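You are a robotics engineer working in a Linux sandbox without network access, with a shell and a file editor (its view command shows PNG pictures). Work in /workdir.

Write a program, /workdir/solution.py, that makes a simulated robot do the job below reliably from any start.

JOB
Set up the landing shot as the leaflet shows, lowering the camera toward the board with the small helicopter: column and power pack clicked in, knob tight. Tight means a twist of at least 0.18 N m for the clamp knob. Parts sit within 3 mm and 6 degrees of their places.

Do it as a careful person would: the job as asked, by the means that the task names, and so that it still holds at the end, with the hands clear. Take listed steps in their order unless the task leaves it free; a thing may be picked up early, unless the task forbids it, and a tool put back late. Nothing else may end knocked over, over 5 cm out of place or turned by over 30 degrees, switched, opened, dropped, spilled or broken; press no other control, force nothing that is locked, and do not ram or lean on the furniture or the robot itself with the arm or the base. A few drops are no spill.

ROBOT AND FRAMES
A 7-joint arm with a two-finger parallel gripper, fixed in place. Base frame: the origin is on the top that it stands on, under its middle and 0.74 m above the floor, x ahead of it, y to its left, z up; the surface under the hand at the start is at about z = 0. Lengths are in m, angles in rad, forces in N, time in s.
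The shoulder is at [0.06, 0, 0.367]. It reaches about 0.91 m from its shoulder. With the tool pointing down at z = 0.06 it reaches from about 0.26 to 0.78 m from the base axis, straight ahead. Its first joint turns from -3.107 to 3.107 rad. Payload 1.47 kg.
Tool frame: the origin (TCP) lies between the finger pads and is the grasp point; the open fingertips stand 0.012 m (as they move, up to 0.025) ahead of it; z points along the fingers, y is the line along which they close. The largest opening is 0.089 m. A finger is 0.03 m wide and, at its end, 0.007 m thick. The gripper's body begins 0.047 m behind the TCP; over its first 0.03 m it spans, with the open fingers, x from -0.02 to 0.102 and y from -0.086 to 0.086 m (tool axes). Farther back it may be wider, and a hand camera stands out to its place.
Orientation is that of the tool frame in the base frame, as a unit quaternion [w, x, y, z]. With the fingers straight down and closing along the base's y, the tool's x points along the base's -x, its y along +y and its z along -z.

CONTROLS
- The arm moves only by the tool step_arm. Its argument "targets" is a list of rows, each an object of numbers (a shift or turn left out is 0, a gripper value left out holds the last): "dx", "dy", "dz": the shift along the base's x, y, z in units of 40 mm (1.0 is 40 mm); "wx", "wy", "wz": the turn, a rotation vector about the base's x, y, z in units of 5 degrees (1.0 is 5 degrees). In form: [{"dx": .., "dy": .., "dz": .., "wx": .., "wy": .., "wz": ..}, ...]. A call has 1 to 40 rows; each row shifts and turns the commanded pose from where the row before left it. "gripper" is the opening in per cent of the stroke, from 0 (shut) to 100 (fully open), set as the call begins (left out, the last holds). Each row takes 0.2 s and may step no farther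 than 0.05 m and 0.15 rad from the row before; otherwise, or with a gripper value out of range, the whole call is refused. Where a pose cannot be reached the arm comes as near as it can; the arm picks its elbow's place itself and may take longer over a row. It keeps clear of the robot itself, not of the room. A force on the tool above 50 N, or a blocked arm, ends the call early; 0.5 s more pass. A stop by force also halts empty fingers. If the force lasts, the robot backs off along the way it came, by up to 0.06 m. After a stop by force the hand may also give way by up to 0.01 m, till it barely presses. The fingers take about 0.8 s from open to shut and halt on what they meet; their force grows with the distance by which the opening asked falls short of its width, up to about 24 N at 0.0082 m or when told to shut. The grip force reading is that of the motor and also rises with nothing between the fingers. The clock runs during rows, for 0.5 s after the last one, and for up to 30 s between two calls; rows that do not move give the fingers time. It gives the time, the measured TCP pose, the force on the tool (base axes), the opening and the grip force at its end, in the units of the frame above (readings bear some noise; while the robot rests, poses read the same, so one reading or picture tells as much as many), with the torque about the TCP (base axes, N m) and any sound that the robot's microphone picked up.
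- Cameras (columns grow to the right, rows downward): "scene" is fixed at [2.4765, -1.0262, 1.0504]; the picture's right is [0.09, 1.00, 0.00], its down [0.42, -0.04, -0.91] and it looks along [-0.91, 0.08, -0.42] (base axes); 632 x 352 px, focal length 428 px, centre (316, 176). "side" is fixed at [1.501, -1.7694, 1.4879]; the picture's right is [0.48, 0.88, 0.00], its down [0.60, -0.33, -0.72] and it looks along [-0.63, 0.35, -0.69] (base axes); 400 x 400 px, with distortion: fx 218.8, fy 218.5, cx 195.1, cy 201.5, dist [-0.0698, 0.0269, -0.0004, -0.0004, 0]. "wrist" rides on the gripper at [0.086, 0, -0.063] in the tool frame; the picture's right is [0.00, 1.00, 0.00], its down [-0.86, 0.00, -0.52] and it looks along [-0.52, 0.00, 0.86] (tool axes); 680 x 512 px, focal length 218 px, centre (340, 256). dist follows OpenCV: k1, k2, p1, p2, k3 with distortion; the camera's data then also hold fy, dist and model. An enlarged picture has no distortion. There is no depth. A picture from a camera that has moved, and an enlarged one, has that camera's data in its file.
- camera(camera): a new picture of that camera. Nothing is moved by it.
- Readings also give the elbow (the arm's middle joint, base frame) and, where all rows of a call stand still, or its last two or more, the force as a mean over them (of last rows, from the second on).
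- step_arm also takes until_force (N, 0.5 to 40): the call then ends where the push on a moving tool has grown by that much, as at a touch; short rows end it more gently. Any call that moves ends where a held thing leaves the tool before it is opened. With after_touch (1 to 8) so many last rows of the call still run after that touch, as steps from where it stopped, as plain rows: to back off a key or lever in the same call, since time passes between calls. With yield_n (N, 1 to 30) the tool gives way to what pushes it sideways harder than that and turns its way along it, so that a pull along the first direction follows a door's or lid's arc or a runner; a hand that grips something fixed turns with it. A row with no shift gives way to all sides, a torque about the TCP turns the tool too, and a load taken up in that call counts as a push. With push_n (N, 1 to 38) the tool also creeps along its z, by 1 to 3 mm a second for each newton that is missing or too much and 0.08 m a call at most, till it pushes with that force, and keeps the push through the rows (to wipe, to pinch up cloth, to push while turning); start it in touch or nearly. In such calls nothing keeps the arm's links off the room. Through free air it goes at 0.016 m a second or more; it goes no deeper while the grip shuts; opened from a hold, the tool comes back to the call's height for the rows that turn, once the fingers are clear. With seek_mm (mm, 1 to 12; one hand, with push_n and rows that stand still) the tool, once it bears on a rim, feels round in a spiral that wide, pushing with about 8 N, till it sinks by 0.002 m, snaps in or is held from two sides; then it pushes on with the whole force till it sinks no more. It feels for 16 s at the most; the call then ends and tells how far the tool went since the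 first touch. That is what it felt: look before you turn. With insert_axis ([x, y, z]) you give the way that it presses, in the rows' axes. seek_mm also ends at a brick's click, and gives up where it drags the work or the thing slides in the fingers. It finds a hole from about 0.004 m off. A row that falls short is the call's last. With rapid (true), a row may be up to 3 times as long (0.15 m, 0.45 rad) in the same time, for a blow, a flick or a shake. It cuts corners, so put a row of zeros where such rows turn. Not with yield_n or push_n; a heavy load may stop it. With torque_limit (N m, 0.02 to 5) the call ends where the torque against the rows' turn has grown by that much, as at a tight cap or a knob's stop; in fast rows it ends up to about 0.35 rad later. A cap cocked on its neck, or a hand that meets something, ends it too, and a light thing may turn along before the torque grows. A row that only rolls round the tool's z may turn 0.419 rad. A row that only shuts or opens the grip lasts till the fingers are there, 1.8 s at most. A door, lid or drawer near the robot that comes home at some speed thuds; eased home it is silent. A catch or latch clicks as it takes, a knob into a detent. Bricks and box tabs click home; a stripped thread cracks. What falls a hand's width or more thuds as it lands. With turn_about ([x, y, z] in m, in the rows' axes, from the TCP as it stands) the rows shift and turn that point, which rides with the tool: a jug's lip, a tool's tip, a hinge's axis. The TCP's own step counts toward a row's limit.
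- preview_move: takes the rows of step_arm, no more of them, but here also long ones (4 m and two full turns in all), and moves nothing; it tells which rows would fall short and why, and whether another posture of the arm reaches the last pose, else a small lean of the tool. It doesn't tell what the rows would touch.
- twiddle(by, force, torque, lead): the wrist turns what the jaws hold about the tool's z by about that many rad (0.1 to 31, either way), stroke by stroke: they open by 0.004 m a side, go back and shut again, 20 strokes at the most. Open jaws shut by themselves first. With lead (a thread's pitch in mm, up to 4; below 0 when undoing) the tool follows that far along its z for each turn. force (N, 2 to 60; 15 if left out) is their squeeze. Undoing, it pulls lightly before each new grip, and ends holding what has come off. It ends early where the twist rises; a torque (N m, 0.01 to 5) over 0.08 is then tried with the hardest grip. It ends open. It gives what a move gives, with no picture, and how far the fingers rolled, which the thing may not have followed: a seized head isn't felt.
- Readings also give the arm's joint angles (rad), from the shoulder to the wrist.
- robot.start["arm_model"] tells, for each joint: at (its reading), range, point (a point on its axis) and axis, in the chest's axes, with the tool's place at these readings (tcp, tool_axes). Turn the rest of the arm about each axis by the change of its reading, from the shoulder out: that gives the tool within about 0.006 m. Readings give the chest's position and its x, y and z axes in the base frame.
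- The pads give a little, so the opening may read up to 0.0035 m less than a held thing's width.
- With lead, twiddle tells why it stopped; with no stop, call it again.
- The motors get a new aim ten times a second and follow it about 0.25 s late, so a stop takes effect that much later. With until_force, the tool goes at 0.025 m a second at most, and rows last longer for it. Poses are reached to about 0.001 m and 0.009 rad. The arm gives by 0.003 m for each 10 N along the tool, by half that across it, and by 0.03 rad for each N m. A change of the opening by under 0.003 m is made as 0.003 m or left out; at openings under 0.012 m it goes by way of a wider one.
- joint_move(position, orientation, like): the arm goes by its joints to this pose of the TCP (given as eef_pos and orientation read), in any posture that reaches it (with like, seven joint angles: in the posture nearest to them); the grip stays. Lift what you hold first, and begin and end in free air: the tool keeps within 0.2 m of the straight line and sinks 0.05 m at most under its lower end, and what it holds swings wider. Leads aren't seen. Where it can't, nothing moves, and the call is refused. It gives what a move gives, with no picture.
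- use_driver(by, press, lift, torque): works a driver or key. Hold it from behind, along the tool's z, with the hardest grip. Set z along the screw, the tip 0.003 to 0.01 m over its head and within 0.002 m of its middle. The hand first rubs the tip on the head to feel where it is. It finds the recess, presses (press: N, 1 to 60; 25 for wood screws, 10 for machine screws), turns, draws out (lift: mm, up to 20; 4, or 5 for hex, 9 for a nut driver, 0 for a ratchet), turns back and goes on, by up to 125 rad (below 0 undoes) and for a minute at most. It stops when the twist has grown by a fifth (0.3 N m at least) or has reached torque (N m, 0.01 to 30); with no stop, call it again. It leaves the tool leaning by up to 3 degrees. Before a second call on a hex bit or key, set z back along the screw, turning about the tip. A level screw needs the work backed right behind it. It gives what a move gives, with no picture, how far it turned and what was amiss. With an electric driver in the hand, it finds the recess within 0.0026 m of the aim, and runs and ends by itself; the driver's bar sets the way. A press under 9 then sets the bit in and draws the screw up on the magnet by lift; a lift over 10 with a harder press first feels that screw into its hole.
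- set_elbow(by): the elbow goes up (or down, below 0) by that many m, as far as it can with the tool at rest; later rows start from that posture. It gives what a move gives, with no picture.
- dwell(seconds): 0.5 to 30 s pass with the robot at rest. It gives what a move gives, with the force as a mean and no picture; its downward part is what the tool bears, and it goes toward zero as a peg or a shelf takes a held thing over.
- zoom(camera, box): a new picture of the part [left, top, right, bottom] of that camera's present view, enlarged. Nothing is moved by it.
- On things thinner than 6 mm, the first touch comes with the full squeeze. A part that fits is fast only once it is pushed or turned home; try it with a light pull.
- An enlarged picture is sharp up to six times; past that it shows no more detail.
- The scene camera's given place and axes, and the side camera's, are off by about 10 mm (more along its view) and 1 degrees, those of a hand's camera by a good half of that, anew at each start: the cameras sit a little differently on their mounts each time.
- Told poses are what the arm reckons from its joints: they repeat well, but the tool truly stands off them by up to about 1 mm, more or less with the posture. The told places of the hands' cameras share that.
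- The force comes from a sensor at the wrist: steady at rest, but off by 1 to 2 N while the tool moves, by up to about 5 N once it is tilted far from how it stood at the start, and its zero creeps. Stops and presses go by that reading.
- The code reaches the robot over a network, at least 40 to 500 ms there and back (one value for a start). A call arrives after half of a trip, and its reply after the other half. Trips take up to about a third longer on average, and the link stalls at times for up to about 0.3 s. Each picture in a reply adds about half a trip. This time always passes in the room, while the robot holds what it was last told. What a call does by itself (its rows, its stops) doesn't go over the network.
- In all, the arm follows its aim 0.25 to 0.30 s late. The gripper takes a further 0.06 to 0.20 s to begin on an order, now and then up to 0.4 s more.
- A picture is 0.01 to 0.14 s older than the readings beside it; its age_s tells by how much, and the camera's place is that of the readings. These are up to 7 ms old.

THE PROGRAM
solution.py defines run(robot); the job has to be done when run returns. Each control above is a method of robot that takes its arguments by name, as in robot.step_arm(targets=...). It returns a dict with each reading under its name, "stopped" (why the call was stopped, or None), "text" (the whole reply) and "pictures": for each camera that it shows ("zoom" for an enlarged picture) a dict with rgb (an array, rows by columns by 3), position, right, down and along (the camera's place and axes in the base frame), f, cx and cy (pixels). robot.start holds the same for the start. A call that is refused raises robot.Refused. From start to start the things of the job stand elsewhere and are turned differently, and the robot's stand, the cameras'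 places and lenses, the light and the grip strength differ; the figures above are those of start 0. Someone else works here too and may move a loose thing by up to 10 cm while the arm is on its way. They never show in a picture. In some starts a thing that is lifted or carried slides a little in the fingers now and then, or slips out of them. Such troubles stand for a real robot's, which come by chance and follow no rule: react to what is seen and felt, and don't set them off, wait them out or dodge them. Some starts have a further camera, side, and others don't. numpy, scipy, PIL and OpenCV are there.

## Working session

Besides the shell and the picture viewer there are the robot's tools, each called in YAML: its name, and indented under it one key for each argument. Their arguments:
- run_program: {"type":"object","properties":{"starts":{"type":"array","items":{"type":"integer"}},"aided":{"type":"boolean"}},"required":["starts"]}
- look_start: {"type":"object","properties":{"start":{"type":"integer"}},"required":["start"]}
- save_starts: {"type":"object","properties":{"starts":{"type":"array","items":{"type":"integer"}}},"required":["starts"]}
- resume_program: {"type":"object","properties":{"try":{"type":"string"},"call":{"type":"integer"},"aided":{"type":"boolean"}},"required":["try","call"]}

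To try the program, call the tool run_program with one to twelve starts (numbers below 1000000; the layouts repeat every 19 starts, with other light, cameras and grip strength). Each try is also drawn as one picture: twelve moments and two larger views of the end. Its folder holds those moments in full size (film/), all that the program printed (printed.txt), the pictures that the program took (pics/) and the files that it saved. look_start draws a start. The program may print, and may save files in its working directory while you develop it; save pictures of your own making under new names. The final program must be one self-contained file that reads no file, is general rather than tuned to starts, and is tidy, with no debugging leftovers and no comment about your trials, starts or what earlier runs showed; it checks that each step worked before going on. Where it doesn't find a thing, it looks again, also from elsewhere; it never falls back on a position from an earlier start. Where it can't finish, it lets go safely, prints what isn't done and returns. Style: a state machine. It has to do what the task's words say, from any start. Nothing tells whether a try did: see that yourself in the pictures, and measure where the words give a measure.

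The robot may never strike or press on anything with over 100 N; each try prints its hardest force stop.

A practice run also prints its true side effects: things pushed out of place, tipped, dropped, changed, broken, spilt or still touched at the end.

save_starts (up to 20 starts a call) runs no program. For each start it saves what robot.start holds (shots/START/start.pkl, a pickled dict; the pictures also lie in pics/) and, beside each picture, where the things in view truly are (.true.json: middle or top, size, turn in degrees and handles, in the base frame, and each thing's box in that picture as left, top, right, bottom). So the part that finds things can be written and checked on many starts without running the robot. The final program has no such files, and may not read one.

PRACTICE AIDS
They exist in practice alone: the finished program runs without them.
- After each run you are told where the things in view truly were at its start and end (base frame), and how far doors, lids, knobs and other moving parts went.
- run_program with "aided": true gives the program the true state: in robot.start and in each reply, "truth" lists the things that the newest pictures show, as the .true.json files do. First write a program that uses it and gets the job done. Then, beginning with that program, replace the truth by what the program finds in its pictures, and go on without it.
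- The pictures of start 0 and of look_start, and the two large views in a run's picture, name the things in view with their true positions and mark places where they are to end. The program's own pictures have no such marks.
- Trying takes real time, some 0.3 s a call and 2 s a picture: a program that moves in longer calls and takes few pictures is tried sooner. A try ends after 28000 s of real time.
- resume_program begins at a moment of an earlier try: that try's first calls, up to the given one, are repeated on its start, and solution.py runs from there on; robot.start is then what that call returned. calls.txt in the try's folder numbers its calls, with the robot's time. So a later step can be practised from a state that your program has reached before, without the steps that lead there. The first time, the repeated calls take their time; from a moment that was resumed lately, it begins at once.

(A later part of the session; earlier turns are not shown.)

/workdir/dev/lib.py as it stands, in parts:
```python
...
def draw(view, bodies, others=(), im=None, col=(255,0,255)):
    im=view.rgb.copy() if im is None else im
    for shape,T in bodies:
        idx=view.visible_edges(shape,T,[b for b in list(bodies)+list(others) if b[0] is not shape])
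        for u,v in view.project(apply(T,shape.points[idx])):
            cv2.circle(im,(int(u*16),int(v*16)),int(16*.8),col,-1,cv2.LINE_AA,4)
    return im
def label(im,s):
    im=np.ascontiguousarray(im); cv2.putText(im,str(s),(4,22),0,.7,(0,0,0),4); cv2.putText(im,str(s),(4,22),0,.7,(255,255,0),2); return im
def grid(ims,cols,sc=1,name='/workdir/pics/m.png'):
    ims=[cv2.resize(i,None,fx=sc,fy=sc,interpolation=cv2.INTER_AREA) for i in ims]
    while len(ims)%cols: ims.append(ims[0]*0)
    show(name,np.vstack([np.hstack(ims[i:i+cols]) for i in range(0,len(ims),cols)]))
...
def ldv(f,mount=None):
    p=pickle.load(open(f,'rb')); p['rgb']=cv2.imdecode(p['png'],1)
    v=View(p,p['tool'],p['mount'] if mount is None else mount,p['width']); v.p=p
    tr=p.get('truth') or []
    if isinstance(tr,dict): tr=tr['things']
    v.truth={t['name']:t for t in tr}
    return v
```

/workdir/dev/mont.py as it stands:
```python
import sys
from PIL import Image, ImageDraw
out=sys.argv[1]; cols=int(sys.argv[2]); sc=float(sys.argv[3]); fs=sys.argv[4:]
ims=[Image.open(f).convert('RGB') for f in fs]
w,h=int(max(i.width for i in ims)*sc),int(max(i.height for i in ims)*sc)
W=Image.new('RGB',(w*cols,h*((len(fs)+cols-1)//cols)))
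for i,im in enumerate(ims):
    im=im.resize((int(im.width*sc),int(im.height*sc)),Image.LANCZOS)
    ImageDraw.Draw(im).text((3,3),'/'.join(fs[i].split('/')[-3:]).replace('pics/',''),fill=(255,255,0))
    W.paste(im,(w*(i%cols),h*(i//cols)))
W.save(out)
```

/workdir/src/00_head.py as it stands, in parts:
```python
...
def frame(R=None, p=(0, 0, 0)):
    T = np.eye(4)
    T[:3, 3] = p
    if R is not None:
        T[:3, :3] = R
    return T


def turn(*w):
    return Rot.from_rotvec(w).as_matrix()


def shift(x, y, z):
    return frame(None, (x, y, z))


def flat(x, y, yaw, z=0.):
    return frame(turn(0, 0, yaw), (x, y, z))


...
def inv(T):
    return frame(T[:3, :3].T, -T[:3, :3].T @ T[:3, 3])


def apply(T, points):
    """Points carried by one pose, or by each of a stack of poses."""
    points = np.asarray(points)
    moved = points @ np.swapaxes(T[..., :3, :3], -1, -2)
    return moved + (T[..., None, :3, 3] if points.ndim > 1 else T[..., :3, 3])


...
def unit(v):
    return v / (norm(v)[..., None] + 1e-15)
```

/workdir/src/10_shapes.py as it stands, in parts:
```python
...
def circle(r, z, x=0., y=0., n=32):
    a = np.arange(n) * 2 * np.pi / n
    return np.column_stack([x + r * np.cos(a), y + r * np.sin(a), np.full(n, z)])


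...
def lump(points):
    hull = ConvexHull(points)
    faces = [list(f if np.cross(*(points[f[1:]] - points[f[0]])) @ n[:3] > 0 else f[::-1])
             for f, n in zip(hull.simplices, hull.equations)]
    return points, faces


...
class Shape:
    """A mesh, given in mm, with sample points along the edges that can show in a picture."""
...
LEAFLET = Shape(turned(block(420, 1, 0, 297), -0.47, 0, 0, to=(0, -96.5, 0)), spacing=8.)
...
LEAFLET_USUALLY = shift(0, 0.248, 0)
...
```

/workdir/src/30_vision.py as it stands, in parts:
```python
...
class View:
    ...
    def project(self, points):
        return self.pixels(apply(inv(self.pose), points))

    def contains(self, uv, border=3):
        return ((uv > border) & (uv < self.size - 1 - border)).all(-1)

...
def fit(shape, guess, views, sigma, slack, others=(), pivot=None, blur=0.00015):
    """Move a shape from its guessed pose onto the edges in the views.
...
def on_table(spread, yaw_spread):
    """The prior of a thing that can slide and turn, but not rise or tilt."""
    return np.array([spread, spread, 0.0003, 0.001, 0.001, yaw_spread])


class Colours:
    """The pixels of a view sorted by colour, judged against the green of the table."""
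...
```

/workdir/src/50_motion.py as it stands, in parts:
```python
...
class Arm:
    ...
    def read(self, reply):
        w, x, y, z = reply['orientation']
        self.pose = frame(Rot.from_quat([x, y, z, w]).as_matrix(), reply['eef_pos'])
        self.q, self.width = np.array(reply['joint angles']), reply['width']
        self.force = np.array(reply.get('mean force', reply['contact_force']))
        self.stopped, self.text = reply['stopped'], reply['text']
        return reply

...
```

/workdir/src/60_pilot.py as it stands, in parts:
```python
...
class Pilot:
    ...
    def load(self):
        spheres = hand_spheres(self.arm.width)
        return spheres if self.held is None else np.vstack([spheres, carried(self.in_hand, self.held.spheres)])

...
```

View /workdir/pics/m.png

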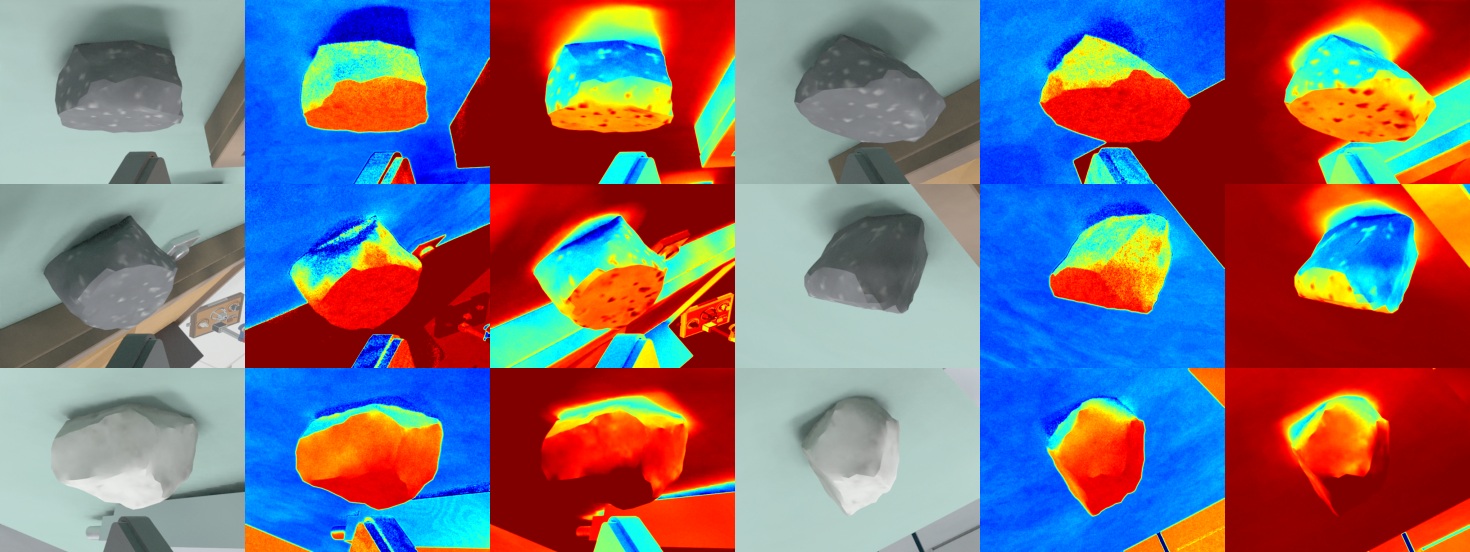

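```bash
cd /workdir && cat > dev/carve.py <<'E'
exec(open('/workdir/dev/lib.py').read())
from scipy import ndimage
d='/workdir/runs/012_start9/'
out={}
for n,c,yaw in (('black',(0.59,0.28),-108),('white',(0.47,0.399),-62)):
    T=flat(*c,np.radians(yaw),-0.0003)
    vs=[ldv(f) for f in sorted(glob.glob(d+n+'_*.pkl'))]
    g=np.stack(np.meshgrid(np.arange(-24,24,.5),np.arange(-21,21,.5),np.arange(0,33,.5),indexing='ij'),-1).reshape(-1,3)
    masks=[]
    for v in vs:
        C=Colours(v); r=cv2.GaussianBlur(C.red,(0,0),1.2)
        m=(r<np.where(C.light>-.6,.12,0.035))&(C.light>(-1.35 if n=='black' else -1.3))&(C.blue<.12)
        if n=='black': m|=(C.red>0.7)&(C.light>-1.5)|(C.light>-.05)
        m=cv2.morphologyEx(m.astype(np.uint8),cv2.MORPH_OPEN,np.ones((9,9),np.uint8))>0
        masks.append(m)
    Ts=[T]*len(vs)
    for it in range(3):
        votes=np.zeros(len(g),int)
        for v,m,Tv in zip(vs,masks,Ts):
            uv=np.round(v.project(apply(Tv,g/1000))).astype(int); ok=v.contains(uv,0)
            votes[ok]+=cv2.erode(m.astype(np.uint8),np.ones((3,3)))[uv[ok,1],uv[ok,0]]
        vol=(votes<=0).reshape(96,84,66); lab,k=ndimage.label(vol); P=g[(lab==lab[48,42,25]).ravel()]
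        H=P[ConvexHull(P).vertices]; print(n,len(H),H.min(0),H.max(0))
        S=Shape(lump(H+np.random.normal(size=H.shape)*1e-3),crease=3)
        Ts=[fit(S,T,[v],np.array([.0005]*3+[1e-4]*3),0.0015,blur=.0003)[0] for v in vs]
        off=np.array([t[:3,3]-T[:3,3] for t in Ts]); print(' off',1000*off.mean(0),1000*off.std(0))
        Ts=[shift(*-off.mean(0))@t for t in Ts]
    sel=[int(np.argmax(H@dd)) for dd in np.r_[np.eye(3),-np.eye(3)]]
    while len(sel)<42:
        eq=ConvexHull(H[sel]).equations; dist=(H@eq[:,:3].T+eq[:,3]).max(1); sel.append(int(dist.argmax()))
    V=H[sel].copy()
    # refine the vertices on the support function of the full hull
    D=unit(np.random.default_rng(0).normal(size=(4000,3))); h=(D@H.T).max(1)
    for it in range(30):
        k=(D@V.T).argmax(1); e=h-(D@V.T).max(1)
        for j in range(len(V)):
            A=D[k==j]
            V[j]+=0.5*np.linalg.solve(A.T@A+1.0*np.eye(3),A.T@e[k==j])
        V[:,2]=np.where(V[:,2]<.6,0,V[:,2])
    print('resid',e.std(),np.abs(e).max())
    out[n]=V
    S=Shape(lump(V),crease=3)
    ims=[]
    for v,m,Tv in zip(vs,masks,Ts):
        im=(255*(v.rgb/255.)**.6).astype(np.uint8)
        ims.append(draw(v,[(S,Tv)],im=im,col=(255,0,0)))
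    out[n+'ims']=ims
grid(out['blackims'][:12]+out['whiteims'][:12],6,.4)
pickle.dump({k:out[k] for k in ('black','white')},open('/workdir/dev/boulders0.pkl','wb'))
E
python dev/carve.py
```

```text
black 401 [-20.5 -18.    0. ] [20. 17. 31.]
 off [-0.0683  0.0897  0.1445] [0.3175 0.2433 0.2443]
black 433 [-20.5 -18.5   0. ] [20.5 17.  31.5]
 off [0.0228 0.0864 0.0137] [0.3413 0.3313 0.2681]
black 419 [-21.  -18.5   0. ] [20.5 17.  31.5]
 off [0.0286 0.0734 0.0017] [0.3664 0.3604 0.2967]
resid 0.14120676056478562 0.73326294186597
white 409 [-20.5 -18.    0. ] [20.5 17.  30.5]
 off [-0.0259  0.059   0.0183] [0.3097 0.2398 0.1924]
white 438 [-21.  -18.5   0. ] [20.5 17.  30.5]
 off [ 0.021   0.0401 -0.1654] [0.3287 0.2767 0.1768]
white 442 [-21.  -18.5   0. ] [21.  17.5 30.5]
 off [ 0.0202  0.013  -0.1771] [0.3293 0.2772 0.1796]
resid 0.1783043146013887 0.7232121870315158
```

View /workdir/pics/m.png

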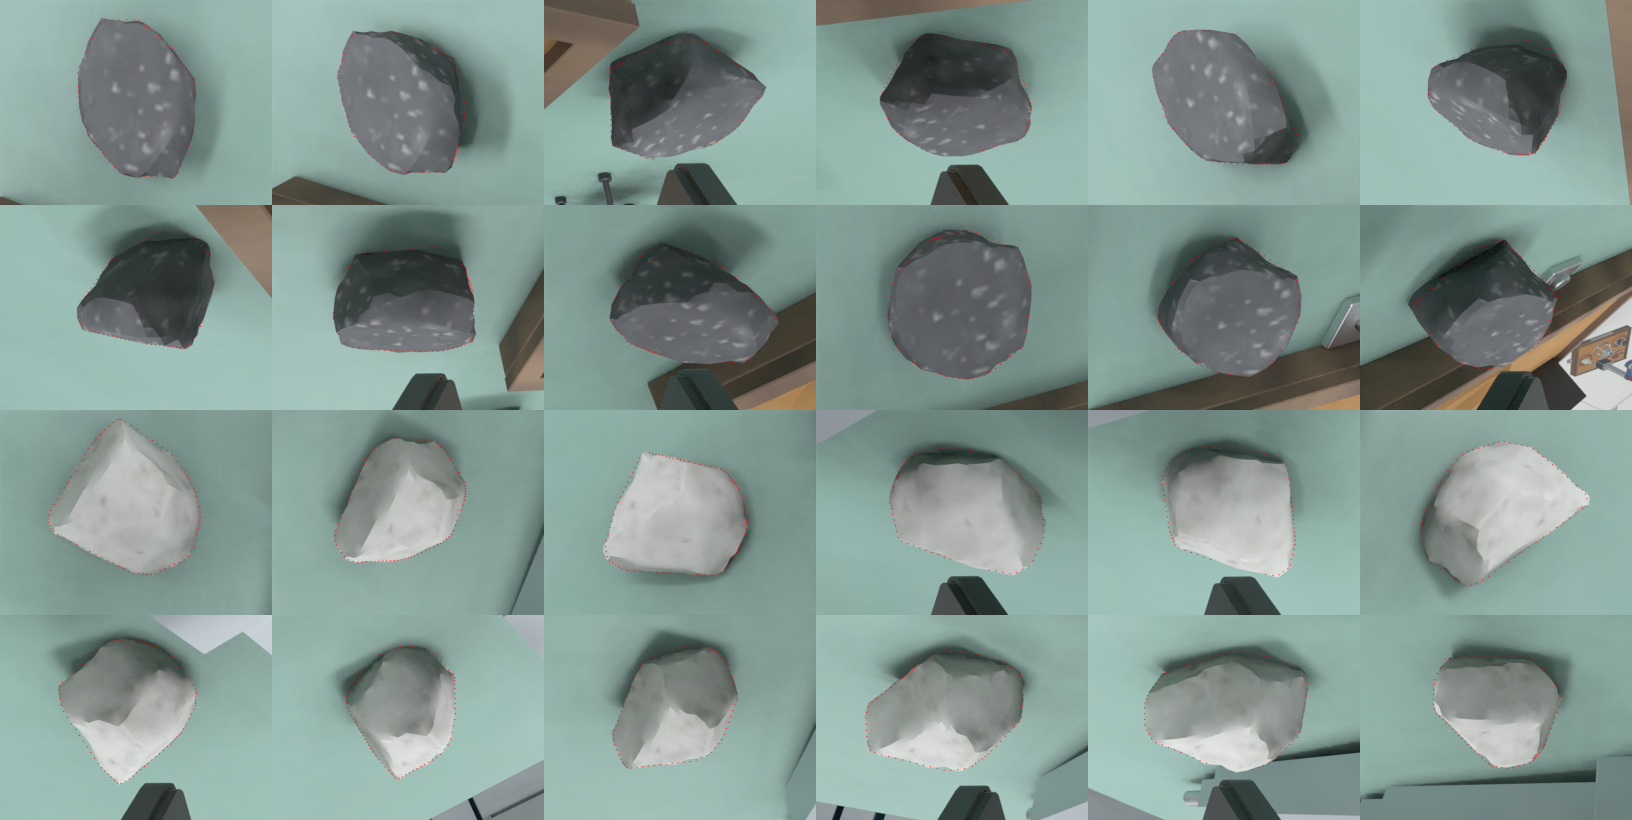

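run_program:
  starts: [0,21,22,24,26,31,32,33,16,37]
  aided: true

```text
start 0: the program ran to its end; ended at 46 s after 34 calls; force stops 0; side effects: none; picture: runs/013_start0/film.png
truly, at the start (base frame, m): black boulder middle [0.264, 0.121, 0.015], turned 32.0 degrees; white boulder middle [0.185, 0.054, 0.015], turned 82.0 degrees; small helicopter middle [0.52, 0.024, 0.035], turned 128.0 degrees; camera bracket middle [0.811, 0.166, 0.009], turned 110.0 degrees; ring lamp middle [0.717, -0.036, 0.017], turned -70.0 degrees; descent camera middle [0.818, -0.063, 0.038], turned 114.0 degrees; column middle [0.238, 0.257, 0.015], turned -33.0 degrees; clamp knob middle [0.628, 0.052, 0.009], turned -167.0 degrees; power pack middle [0.698, 0.245, 0.01], turned -92.0 degrees
truly, at the end (base frame, m): black boulder middle [0.264, 0.121, 0.015], turned 32.0 degrees; white boulder middle [0.185, 0.054, 0.015], turned 82.0 degrees; small helicopter middle [0.52, 0.024, 0.035], turned 128.0 degrees; camera bracket middle [0.811, 0.166, 0.009], turned 110.0 degrees; ring lamp middle [0.717, -0.036, 0.017], turned -70.0 degrees; descent camera middle [0.818, -0.063, 0.038], turned 114.0 degrees; column middle [0.238, 0.257, 0.015], turned -33.0 degrees; clamp knob middle [0.628, 0.052, 0.009], turned -167.0 degrees; power pack middle [0.698, 0.245, 0.01], turned -92.0 degrees; camera rig leaflet middle [0.572, 0.437, 0.133], turned -1.0 degrees
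0 6.0 0.83 [ 0.0042  0.0047 -1.    ] 0.29
1 10.7 0.83 [-0.0039  0.001  -1.    ] 0.29
2 16.4 0.85 [ 0.4911 -0.2815 -0.8244] 0.35  cal [-3.3  1.7  1.1] [ 9.4 -0.3 -0.7] [ 0.5192  0.1948 -0.0035] 0.0043 0.4
3 19.3 0.85 [ 0.4895  0.286  -0.8238] 0.35  cal [-3.2  1.4 -0.9] [8.7 1.5 2.4] [ 0.5197  0.1944 -0.0015] 0.0013 0.46
4 28.0 0.78 [ 0.0025  0.5656 -0.8247] 0.3  cal [-3.1  1.2 -0.6] [7.5 1.4 3.2] [ 0.5198  0.1945 -0.0018] 0.0004 0.47
leaf 0.7320875358455783 [ 0.5718  0.4402 -0.0017] -0.01846786051253745
9

start 21: the program ran to its end; ended at 32 s after 32 calls; force stops 0; side effects: none; picture: runs/013_start21/film.png
truly, at the start (base frame, m): black boulder middle [0.321, -0.074, 0.015], turned -19.0 degrees; small helicopter middle [0.398, -0.023, 0.035], turned 130.0 degrees; camera bracket middle [0.822, -0.262, 0.009], turned -43.0 degrees; ring lamp middle [0.536, -0.452, 0.017], turned 4.0 degrees; descent camera middle [0.365, -0.284, 0.038], turned -63.0 degrees; column middle [0.264, -0.235, 0.015], turned 73.0 degrees; clamp knob middle [0.665, -0.303, 0.009], turned -109.0 degrees; power pack middle [0.617, -0.156, 0.01], turned -45.0 degrees; camera rig leaflet middle [0.665, -0.012, 0.133], turned -46.0 degrees
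truly, at the end (base frame, m): black boulder middle [0.321, -0.074, 0.015], turned -19.0 degrees; white boulder middle [0.195, -0.058, 0.015], turned 33.0 degrees; small helicopter middle [0.398, -0.023, 0.035], turned 130.0 degrees; camera bracket middle [0.822, -0.262, 0.009], turned -43.0 degrees; ring lamp middle [0.536, -0.452, 0.017], turned 4.0 degrees; descent camera middle [0.365, -0.284, 0.038], turned -63.0 degrees; column middle [0.264, -0.235, 0.015], turned 73.0 degrees; clamp knob middle [0.665, -0.303, 0.009], turned -109.0 degrees; power pack middle [0.617, -0.156, 0.01], turned -45.0 degrees; camera rig leaflet middle [0.665, -0.012, 0.133], turned -46.0 degrees
0 3.9 0.78 [ 0.0019  0.0005 -1.    ] 0.29
1 7.8 0.43 [ 0.001   0.0017 -1.    ] 0.29
2 12.2 0.74 [ 0.4003 -0.4001 -0.8244] 0.34  cal [-10.7   7.4   1.7] [-3.1  7.9 -7.4] [ 0.4677 -0.1976  0.0059] -0.7801 3.43
3 14.6 0.77 [ 0.5647 -0.0042 -0.8253] 0.35  cal [-11.1   7.    2.4] [-5.6  9.5 -5.3] [ 0.4678 -0.1979  0.0053] -0.7821 3.08
4 22.7 0.73 [ 0.2828  0.49   -0.8246] 0.33  cal [-11.8   6.9   5.5] [-7.2  8.9 -5.3] [ 0.4678 -0.1973  0.0021] -0.7827 2.82
leaf 0.662775086407416 [ 0.6626 -0.014   0.002 ] -0.8018812940258528
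8

start 22: the program ran to its end; ended at 44 s after 34 calls; force stops 0; side effects: none; picture: runs/013_start22/film.png
truly, at the start (base frame, m): black boulder middle [0.26, 0.067, 0.015], turned -11.0 degrees; white boulder middle [0.226, -0.011, 0.015], turned 47.0 degrees; small helicopter middle [0.249, 0.185, 0.035], turned 97.0 degrees; camera bracket middle [0.676, -0.005, 0.009], turned -169.0 degrees; ring lamp middle [0.696, 0.159, 0.017], turned 142.0 degrees; descent camera middle [0.595, 0.036, 0.038], turned 84.0 degrees; column middle [0.111, 0.277, 0.015], turned -157.0 degrees; clamp knob middle [0.374, -0.013, 0.009], turned -158.0 degrees; power pack middle [0.341, 0.048, 0.01], turned 12.0 degrees
truly, at the end (base frame, m): black boulder middle [0.26, 0.067, 0.015], turned -11.0 degrees; white boulder middle [0.226, -0.011, 0.015], turned 47.0 degrees; small helicopter middle [0.249, 0.185, 0.035], turned 97.0 degrees; camera bracket middle [0.676, -0.005, 0.009], turned -169.0 degrees; ring lamp middle [0.696, 0.159, 0.017], turned 142.0 degrees; descent camera middle [0.595, 0.036, 0.038], turned 84.0 degrees; column middle [0.111, 0.277, 0.015], turned -157.0 degrees; clamp knob middle [0.374, -0.013, 0.009], turned -158.0 degrees; power pack middle [0.341, 0.048, 0.01], turned 12.0 degrees
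0 4.8 0.85 [-0.0014  0.0014 -1.    ] 0.29
1 7.6 0.85 [-0.002 -0.002 -1.   ] 0.29
2 12.3 0.8 [ 0.4025 -0.3998 -0.8235] 0.34  cal [ 1.5  1.3 -8.9] [-10.   -5.4 -12.1] [ 0.4194  0.1952 -0.0002] 0.0001 0.24
3 20.8 0.81 [ 0.4012  0.3993 -0.8244] 0.34  cal [ 1.7  1.3 -9. ] [ -9.8  -5.6 -12.5] [ 0.4196  0.1952 -0.0001] 0.0007 0.26
4 24.2 0.77 [ 0.0006  0.5656 -0.8247] 0.3  cal [ 1.8  1.4 -9.5] [-10.   -5.3 -12.1] [0.4198 0.1951 0.0003] 0.0003 0.3
leaf 0.47803041948269903 [0.4851 0.451  0.0003] 0.07981844863552912
9

start 24: the program ran to its end; ended at 39 s after 32 calls; force stops 0; side effects: none; picture: runs/013_start24/film.png
truly, at the start (base frame, m): black boulder middle [0.199, -0.258, 0.015], turned 13.0 degrees; small helicopter middle [0.289, -0.09, 0.035], turned -47.0 degrees; camera bracket middle [0.808, -0.287, 0.009], turned -3.0 degrees; ring lamp middle [0.763, -0.43, 0.017], turned -48.0 degrees; descent camera middle [0.551, -0.448, 0.038], turned 154.0 degrees; column middle [0.373, 0.128, 0.015], turned -164.0 degrees; clamp knob middle [0.543, -0.36, 0.009], turned -23.0 degrees; power pack middle [0.35, -0.381, 0.01], turned -82.0 degrees; camera rig leaflet middle [0.66, -0.004, 0.133], turned -45.0 degrees
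truly, at the end (base frame, m): black boulder middle [0.199, -0.258, 0.015], turned 13.0 degrees; white boulder middle [0.157, -0.139, 0.015], turned -7.0 degrees; small helicopter middle [0.289, -0.09, 0.035], turned -47.0 degrees; camera bracket middle [0.808, -0.287, 0.009], turned -3.0 degrees; ring lamp middle [0.763, -0.43, 0.017], turned -48.0 degrees; descent camera middle [0.551, -0.448, 0.038], turned 154.0 degrees; column middle [0.373, 0.128, 0.015], turned -164.0 degrees; camera rig leaflet middle [0.66, -0.004, 0.133], turned -45.0 degrees
0 4.8 0.86 [-0.  0. -1.] 0.29
1 8.0 0.83 [-0.001  -0.0017 -1.    ] 0.29
2 12.9 0.82 [ 0.3956 -0.4033 -0.8252] 0.34  cal [ 1.2 -4.1  2.2] [ -6.6   7.5 -14.6] [ 0.47   -0.1937 -0.0033] -0.773 0.54
3 15.8 0.84 [ 0.5636  0.0045 -0.826 ] 0.35  cal [ 0.8 -3.8  1.4] [-6.4  8.9 -4.8] [ 0.4705 -0.1936 -0.0023] -0.782 0.69
4 24.1 0.81 [ 0.2846  0.4894 -0.8243] 0.33  cal [ 0.8 -4.   1.1] [-6.6  8.9 -4.8] [ 0.4705 -0.1936 -0.0019] -0.7819 0.63
leaf 0.7329172997539195 [ 0.6643 -0.0021 -0.0018] -0.7764542833461332
8

start 26: the program ran to its end; ended at 29 s after 30 calls; force stops 0; side effects: none; picture: runs/013_start26/film.png
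truly, at the start (base frame, m): black boulder middle [0.254, 0.114, 0.015], turned 44.0 degrees; white boulder middle [0.105, 0.245, 0.015], turned 46.0 degrees; small helicopter middle [0.135, 0.408, 0.035], turned 104.0 degrees; camera bracket middle [0.7, 0.375, 0.009], turned -103.0 degrees; ring lamp middle [0.641, 0.173, 0.017], turned -87.0 degrees; descent camera middle [0.772, 0.276, 0.038], turned 111.0 degrees; column middle [0.328, 0.422, 0.015], turned 9.0 degrees; clamp knob middle [0.553, 0.147, 0.009], turned 93.0 degrees; power pack middle [0.785, 0.043, 0.01], turned -94.0 degrees; camera rig leaflet middle [0.47, 0.564, 0.133], turned 0.0 degrees
truly, at the end (base frame, m): black boulder middle [0.254, 0.114, 0.015], turned 44.0 degrees; white boulder middle [0.105, 0.245, 0.015], turned 46.0 degrees; small helicopter middle [0.135, 0.408, 0.035], turned 104.0 degrees; camera bracket middle [0.7, 0.375, 0.009], turned -103.0 degrees; ring lamp middle [0.641, 0.173, 0.017], turned -87.0 degrees; descent camera middle [0.772, 0.276, 0.038], turned 111.0 degrees; column middle [0.328, 0.422, 0.015], turned 9.0 degrees; clamp knob middle [0.553, 0.147, 0.009], turned 93.0 degrees; power pack middle [0.785, 0.043, 0.01], turned -94.0 degrees; camera rig leaflet middle [0.47, 0.564, 0.133], turned 0.0 degrees
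0 2.8 0.85 [ 0.0019 -0.0005 -1.    ] 0.29
1 6.8 0.84 [-0.002   0.0035 -1.    ] 0.29
2 12.2 0.83 [ 0.4906 -0.281  -0.8249] 0.35  cal [-0.5  4.  -0.1] [ 2.2 -0.3 10. ] [ 0.4699  0.2945 -0.001 ] -0.0031 0.17
3 15.8 0.81 [ 0.1484  0.5423 -0.827 ] 0.31  cal [-0.3  3.8 -0.3] [ 2.4 -0.5  8.4] [ 0.4699  0.2946 -0.0007] -0.0015 0.16
4 18.2 0.81 [-0.1432  0.2582 -0.9554] 0.33  cal [-0.2  3.7 -0.2] [ 2.3 -1.   8.1] [ 0.4699  0.2946 -0.0007] -0.0012 0.22
leaf 0.8060856850273841 [ 0.4703  0.5694 -0.0007] 0.0006125246254831146
7

start 31: the program ran to its end; ended at 32 s after 29 calls; force stops 0; side effects: none; picture: runs/013_start31/film.png
truly, at the start (base frame, m): black boulder middle [0.659, 0.075, 0.015], turned -167.0 degrees; white boulder middle [0.779, -0.038, 0.015], turned -122.0 degrees; small helicopter middle [0.645, -0.022, 0.035], turned -175.0 degrees; camera bracket middle [0.243, -0.22, 0.009], turned -88.0 degrees; ring lamp middle [0.206, -0.085, 0.017], turned -27.0 degrees; descent camera middle [0.323, -0.114, 0.038], turned -52.0 degrees; column middle [0.754, -0.289, 0.015], turned 103.0 degrees; clamp knob middle [0.215, 0.052, 0.009], turned 7.0 degrees; camera rig leaflet middle [0.462, -0.382, 0.133], turned -178.0 degrees
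truly, at the end (base frame, m): black boulder middle [0.659, 0.075, 0.015], turned -167.0 degrees; white boulder middle [0.779, -0.038, 0.015], turned -122.0 degrees; small helicopter middle [0.645, -0.022, 0.035], turned -175.0 degrees; camera bracket middle [0.243, -0.22, 0.009], turned -88.0 degrees; ring lamp middle [0.206, -0.085, 0.017], turned -27.0 degrees; descent camera middle [0.323, -0.114, 0.038], turned -52.0 degrees; column middle [0.754, -0.289, 0.015], turned 103.0 degrees; clamp knob middle [0.215, 0.052, 0.009], turned 7.0 degrees
0 1.6 0.78 [ 0.001  -0.0039 -1.    ] 0.29
1 6.0 0.79 [ 0.0027  0.0007 -1.    ] 0.29
2 8.6 0.74 [-0.1454  0.2599 -0.9546] 0.33  cal [-1.8 -5.4 -0.5] [-4.4  3.8 -5.1] [ 0.4803 -0.1449 -0.0002] -3.1352 0.16
3 12.4 0.72 [ 0.1437 -0.5457 -0.8256] 0.31  cal [-1.8 -5.2  0.3] [-3.5  4.  -5.3] [ 0.4804 -0.1449 -0.001 ] -3.1355 0.19
4 19.7 0.78 [ 0.4022  0.3974 -0.8248] 0.34  cal [-2.  -5.2  0.5] [-3.7  4.8 -4.1] [ 0.4804 -0.1449 -0.0012] -3.1369 0.24
leaf 0.6634117035349456 [ 0.4638 -0.3842 -0.0012] -3.100920187769549
8

start 32: the program crashed; ended at 0 s after 0 calls; force stops 0; side effects: none; picture: runs/013_start32/film.png
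truly, at the start (base frame, m): black boulder middle [0.161, 0.252, 0.015], turned 38.0 degrees; white boulder middle [0.07, 0.237, 0.015], turned 86.0 degrees; small helicopter middle [0.323, 0.1, 0.035], turned -91.0 degrees; camera bracket middle [0.786, 0.172, 0.009], turned 41.0 degrees; ring lamp middle [0.481, 0.07, 0.017], turned 107.0 degrees; descent camera middle [0.6, 0.209, 0.038], turned 49.0 degrees; column middle [0.107, 0.336, 0.015], turned -17.0 degrees; clamp knob middle [0.49, 0.004, 0.009], turned 95.0 degrees; power pack middle [0.621, 0.484, 0.01], turned -113.0 degrees; camera rig leaflet middle [0.289, 0.525, 0.133], turned -3.0 degrees
truly, at the end (base frame, m): black boulder middle [0.161, 0.252, 0.015], turned 38.0 degrees; white boulder middle [0.07, 0.237, 0.015], turned 86.0 degrees; small helicopter middle [0.323, 0.1, 0.035], turned -91.0 degrees; camera bracket middle [0.786, 0.172, 0.009], turned 41.0 degrees; ring lamp middle [0.481, 0.07, 0.017], turned 107.0 degrees; descent camera middle [0.6, 0.209, 0.038], turned 49.0 degrees; column middle [0.107, 0.336, 0.015], turned -17.0 degrees; clamp knob middle [0.49, 0.004, 0.009], turned 95.0 degrees; power pack middle [0.621, 0.484, 0.01], turned -113.0 degrees; camera rig leaflet middle [0.289, 0.525, 0.133], turned -3.0 degrees
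Traceback (most recent call last):
  File "solution.py", line 831, in run
    pilot.face(spot,0.45,0.3,tried); tried.append(arm.pose)
    ~~~~~~~~~~^^^^^^^^^^^^^^^^^^^^^
  File "solution.py", line 768, in face
    poses[:, :3, 3] = point - poses[:, :3, :3] @ aim
                      ~~~~~~^~~~~~~~~~~~~~~~~~~~~~~~
TypeError: unsupported operand type(s) for -: 'NoneType' and 'float'

start 33: the program ran to its end; ended at 41 s after 32 calls; force stops 0; side effects: none; picture: runs/013_start33/film.png
truly, at the start (base frame, m): black boulder middle [0.241, 0.182, 0.015], turned 38.0 degrees; white boulder middle [0.169, 0.117, 0.015], turned 81.0 degrees; small helicopter middle [0.198, 0.31, 0.035], turned -42.0 degrees; camera bracket middle [0.557, 0.086, 0.009], turned 76.0 degrees; ring lamp middle [0.725, 0.279, 0.017], turned -54.0 degrees; descent camera middle [0.765, 0.071, 0.038], turned -111.0 degrees; column middle [0.302, 0.004, 0.015], turned -100.0 degrees; clamp knob middle [0.652, 0.202, 0.009], turned -153.0 degrees; power pack middle [0.417, 0.072, 0.01], turned 112.0 degrees
truly, at the end (base frame, m): black boulder middle [0.241, 0.182, 0.015], turned 38.0 degrees; white boulder middle [0.169, 0.117, 0.015], turned 81.0 degrees; small helicopter middle [0.198, 0.31, 0.035], turned -42.0 degrees; camera bracket middle [0.557, 0.086, 0.009], turned 76.0 degrees; ring lamp middle [0.725, 0.279, 0.017], turned -54.0 degrees; descent camera middle [0.765, 0.071, 0.038], turned -111.0 degrees; column middle [0.302, 0.004, 0.015], turned -100.0 degrees; clamp knob middle [0.652, 0.202, 0.009], turned -153.0 degrees; power pack middle [0.417, 0.072, 0.01], turned 112.0 degrees; camera rig leaflet middle [0.542, 0.46, 0.133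], turned 0.0 degrees
0 3.2 0.83 [-0.0037 -0.0025 -1.    ] 0.29
1 8.1 0.83 [ 0.0014  0.0024 -1.    ] 0.29
2 14.1 0.8 [ 0.1484  0.5423 -0.827 ] 0.31  cal [1.2 1.8 1.1] [-7.3  3.8 -1.6] [0.4705 0.2448 0.0003] 0.0002 0.25
3 17.1 0.8 [-0.1455  0.2549 -0.956 ] 0.33  cal [1.3 1.8 1.5] [-7.2  3.4 -0.2] [0.4703 0.2447 0.0002] -0.0008 0.37
4 23.6 0.81 [ 0.3969 -0.4005 -0.8259] 0.34  cal [1.  1.6 2.3] [-6.9  4.6 -1. ] [ 0.4701  0.2446 -0.0007] 0.0003 0.42
leaf 0.6973915043517754 [ 0.546   0.4715 -0.0006] 0.03158796288144572
9

start 16: the program ran to its end; ended at 45 s after 34 calls; force stops 0; side effects: none; picture: runs/013_start16/film.png
truly, at the start (base frame, m): black boulder middle [0.602, 0.305, 0.015], turned -141.0 degrees; white boulder middle [0.601, 0.472, 0.015], turned -70.0 degrees; small helicopter middle [0.756, 0.347, 0.035], turned -97.0 degrees; camera bracket middle [0.38, -0.193, 0.009], turned 93.0 degrees; ring lamp middle [0.214, -0.205, 0.017], turned -113.0 degrees; descent camera middle [0.393, 0.38, 0.038], turned -38.0 degrees; column middle [0.656, 0.247, 0.086], turned -151.0 degrees; clamp knob middle [0.247, 0.199, 0.009], turned 49.0 degrees; camera rig leaflet middle [0.639, -0.014, 0.133], turned -137.0 degrees
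truly, at the end (base frame, m): black boulder middle [0.602, 0.305, 0.015], turned -141.0 degrees; white boulder middle [0.601, 0.472, 0.015], turned -70.0 degrees; small helicopter middle [0.756, 0.347, 0.035], turned -97.0 degrees; camera bracket middle [0.38, -0.193, 0.009], turned 93.0 degrees; ring lamp middle [0.214, -0.205, 0.017], turned -113.0 degrees; descent camera middle [0.393, 0.38, 0.038], turned -38.0 degrees; column middle [0.656, 0.247, 0.086], turned -151.0 degrees; clamp knob middle [0.247, 0.199, 0.009], turned 49.0 degrees; power pack middle [0.155, 0.231, 0.01], turned -92.0 degrees
0 8.0 0.84 [ 0.0028  0.     -1.    ] 0.29
1 13.9 0.83 [-0.     0.004 -1.   ] 0.29
2 20.2 0.81 [ 0.2844 -0.4911 -0.8234] 0.33  cal [ 2.7 -0.9 -0.4] [4.6 1.7 6.1] [ 0.4418  0.1675 -0.0034] -2.3534 0.44
3 23.0 0.81 [-0.074  -0.2885 -0.9546] 0.34  cal [ 3.  -0.7 -0.1] [5.3 0.6 5.5] [ 0.4417  0.1675 -0.0035] -2.3533 0.47
4 27.9 0.83 [ 0.3949  0.4023 -0.8259] 0.34  cal [ 3.  -1.   0.7] [4.  0.7 4.1] [ 0.4417  0.1674 -0.0045] -2.3519 0.52
leaf 0.7126906207556619 [ 0.6441 -0.0149 -0.0043] -2.3768367891375726
9

start 37: the program crashed; ended at 10 s after 6 calls; force stops 0; side effects: none; picture: runs/013_start37/film.png
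truly, at the start (base frame, m): black boulder middle [0.275, -0.013, 0.015], turned 52.0 degrees; white boulder middle [0.154, 0.009, 0.015], turned 74.0 degrees; small helicopter middle [0.199, 0.198, 0.035], turned -166.0 degrees; camera bracket middle [0.723, 0.305, 0.009], turned 94.0 degrees; ring lamp middle [0.483, -0.043, 0.017], turned -15.0 degrees; descent camera middle [0.817, 0.052, 0.038], turned 170.0 degrees; column middle [0.147, 0.343, 0.015], turned -88.0 degrees; clamp knob middle [0.438, 0.059, 0.009], turned -94.0 degrees; power pack middle [0.361, 0.331, 0.01], turned 169.0 degrees; camera rig leaflet middle [0.432, 0.47, 0.133], turned 0.0 degrees
truly, at the end (base frame, m): black boulder middle [0.275, -0.013, 0.015], turned 52.0 degrees; white boulder middle [0.154, 0.009, 0.015], turned 74.0 degrees; small helicopter middle [0.199, 0.198, 0.035], turned -166.0 degrees; camera bracket middle [0.723, 0.305, 0.009], turned 94.0 degrees; ring lamp middle [0.483, -0.043, 0.017], turned -15.0 degrees; descent camera middle [0.817, 0.052, 0.038], turned 170.0 degrees; column middle [0.147, 0.343, 0.015], turned -88.0 degrees; clamp knob middle [0.438, 0.059, 0.009], turned -94.0 degrees; power pack middle [0.361, 0.331, 0.01], turned 169.0 degrees; camera rig leaflet middle [0.432, 0.47, 0.133], turned 0.0 degrees
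Traceback (most recent call last):
  File "solution.py", line 831, in run
    pilot.face(spot,0.45,0.3,tried); tried.append(arm.pose)
    ~~~~~~~~~~^^^^^^^^^^^^^^^^^^^^^
  File "solution.py", line 768, in face
    poses[:, :3, 3] = point - poses[:, :3, :3] @ aim
                      ~~~~~~^~~~~~~~~~~~~~~~~~~~~~~~
TypeError: unsupported operand type(s) for -: 'NoneType' and 'float'
```

```bash
cd /workdir && ls runs/013_start32/pics runs/013_start37/pics && python dev/mont.py pics/m.png 2 0.8 runs/013_start32/pics/000_wrist.png runs/013_start37/pics/*wrist.png runs/013_start21/pics/*zoom.png 2>&1 | tail -1;  python dev/mont.py pics/m.png 3 0.7 runs/013_start32/pics/000_wrist.png runs/013_start37/pics/*wrist.png $(ls runs/013_start21/pics/*zoom.png | head -2)
```

```text
runs/013_start32/pics:
000_scene.json
000_scene.png
000_side.json
000_side.png
000_wrist.json
000_wrist.png

runs/013_start37/pics:
000_scene.json
000_scene.png
000_side.json
000_side.png
000_wrist.json
000_wrist.png
002_wrist.json
002_wrist.png
004_wrist.json
004_wrist.png
007_wrist.json
007_wrist.png
```

View /workdir/pics/m.png

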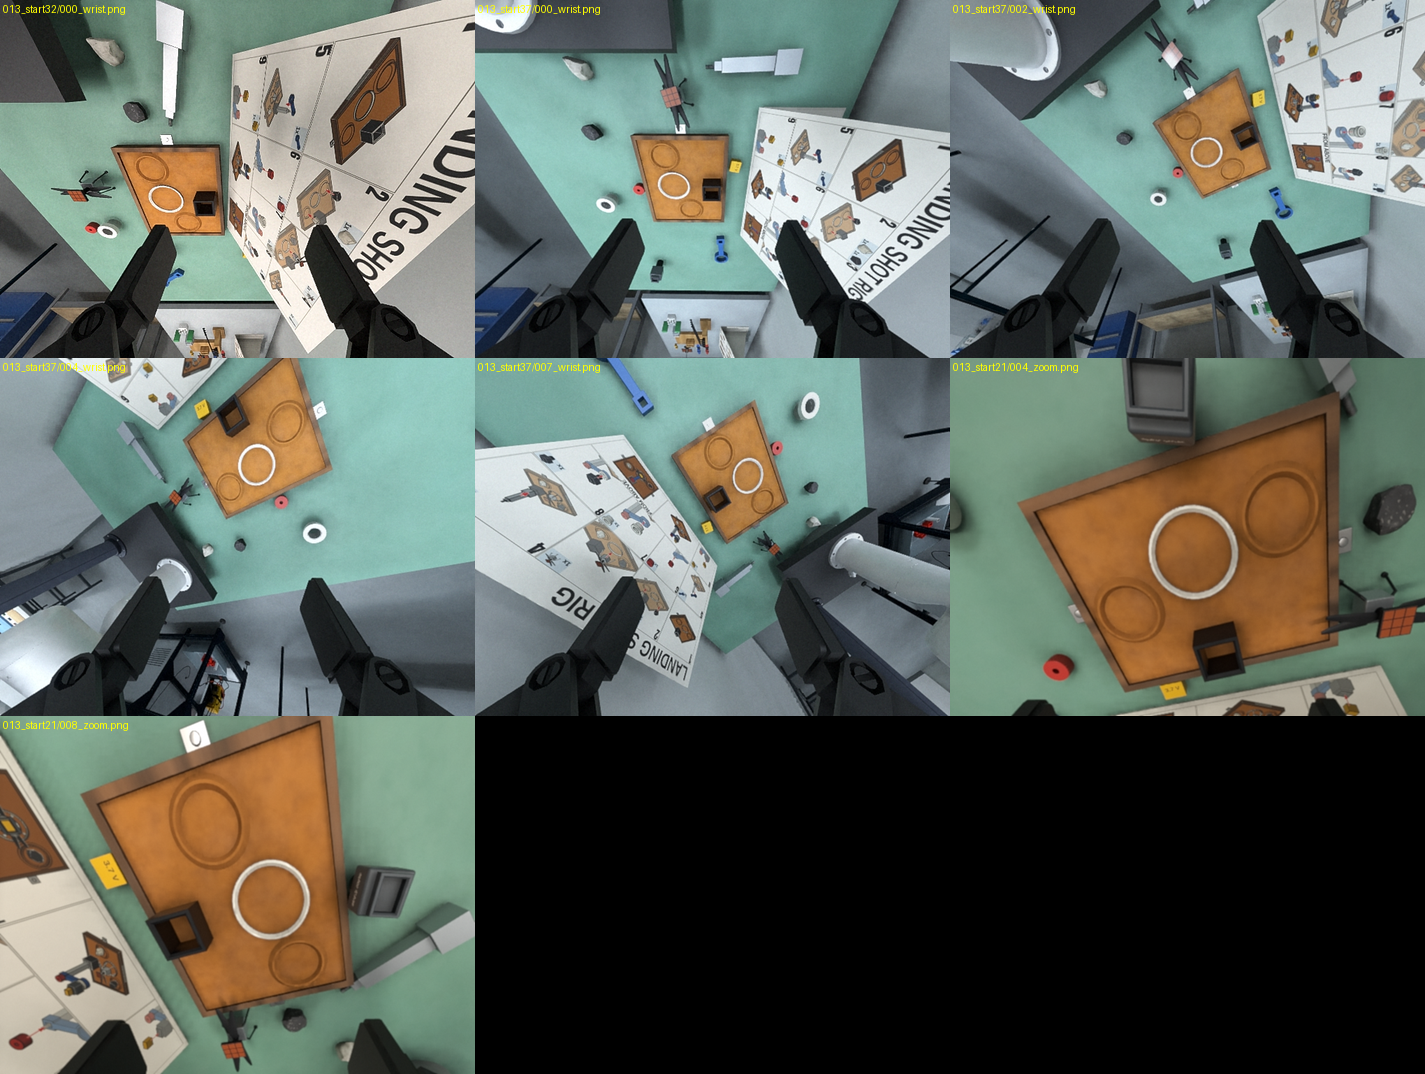

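```bash
cd /workdir && cat > dev/leafcheck.py <<'E'
exec(open('/workdir/dev/lib.py').read())
B=pickle.load(open('/workdir/dev/boulders0.pkl','rb'))
im=cv2.imread('/workdir/runs/004_start4/pics/005_zoom.png')[...,::-1]
src=np.float32([[127.3,101],[504.3,99.7],[503.6,404.6],[129,406]])
S=6
dst=np.float32([[-140,115],[140,115],[140,-115],[-140,-115]])*[S,-S]+[150*S,125*S]
W=cv2.warpPerspective(im,cv2.getPerspectiveTransform(src,dst.astype(np.float32)),(300*S,250*S),flags=cv2.INTER_CUBIC)
W=(255*(W/255.)**.7).astype(np.uint8).copy()
px=lambda p:(np.array(p)*[S,-S]+[150*S,125*S])
ims=[]
for n,c in (('black',(-87,-45)),('white',(87,10))):
    row=[]
    for yaw in (0,180):
        V=B[n]@turn(0,0,np.radians(yaw)).T
        h=V[ConvexHull(V[:,:2]).vertices,:2]+c
        X=W.copy(); cv2.polylines(X,[px(h).astype(np.int32)],True,(0,255,0),1)
        cv2.circle(X,tuple(px(c).astype(int)),28*S,(0,255,255),1); cv2.circle(X,tuple(px(c).astype(int)),40*S,(0,255,255),1)
        u,v=px(c).astype(int); ims.append(X[v-260:v+260,u-260:u+260])
grid(ims,4,.8)
E
python dev/leafcheck.py
```

```text
(no output)
```

View /workdir/pics/m.png

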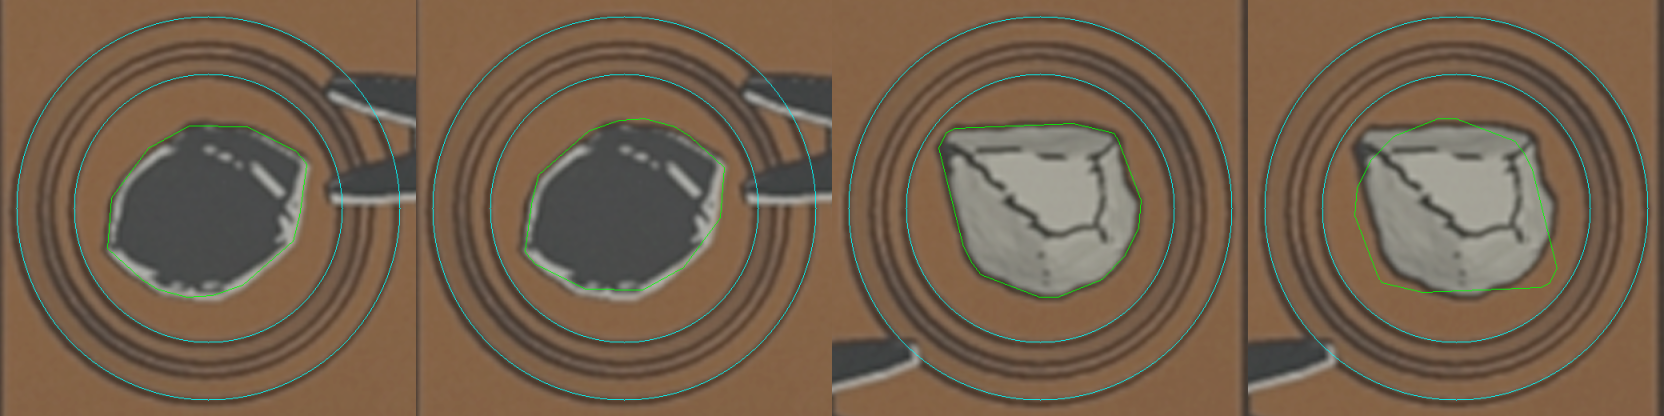

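```bash
cd /workdir && python - <<'E'
exec(open('/workdir/dev/lib.py').read())
ims=[]
for d in sorted(glob.glob('runs/01[23]_start*')):
    if not os.path.exists(d+'/leaf_1.pkl'): continue
    m,b=pickle.load(open(d+'/cal.pkl','rb')); v0=ldv(d+'/leaf_0.pkl'); v=ldv(d+'/leaf_1.pkl')
    L,s=fit(LEAFLET,b@LEAFLET_USUALLY,[v0],on_table(.05,.1),0.08)
    L,s=fit(LEAFLET,L,[v0],np.array([.02,.02,.02,.05,.02,.05]),0.02)
    A=L@frame(turn(-0.47,0,0),(0,-0.0965,0))
    x,z=np.meshgrid(np.linspace(0.04,.21,400),np.linspace(.09,0,212))
    uv=v.project(apply(A,np.c_[x.ravel(),0*x.ravel(),z.ravel()])).reshape(212,400,2).astype(np.float32)
    ims.append(label(cv2.remap(v.rgb,uv,None,cv2.INTER_CUBIC),d[9:]))
    R=inv(b)@L; print(d,round(s,2),R[:3,3],Rot.from_matrix(R[:3,:3]).as_rotvec())
grid(ims,3,1.1)
E
```

```text
runs/012_start9 0.88 [0.0142 0.2467 0.006 ] [-0.0565  0.0055  0.0804]
runs/013_start0 0.96 [0.0505 0.238  0.0074] [-0.059   0.0054 -0.0149]
runs/013_start16 0.9 [-0.0149  0.264   0.0067] [-0.0524  0.0166 -0.0131]
runs/013_start21 0.89 [0.0083 0.2607 0.0063] [-0.0495  0.0051 -0.0156]
runs/013_start22 0.52 [0.0581 0.2506 0.0011] [-0.0717  0.0374  0.1047]
runs/013_start24 0.91 [0.0023 0.2657 0.0058] [-0.0499  0.0026  0.0069]
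runs/013_start26 0.93 [0.0002 0.2665 0.0064] [-0.0593 -0.0043 -0.0086]
runs/013_start31 0.91 [0.0171 0.2314 0.0066] [-0.0646  0.0056  0.0455]
runs/013_start33 0.89 [0.0734 0.2169 0.0048] [-0.0437 -0.0105 -0.0266]
```

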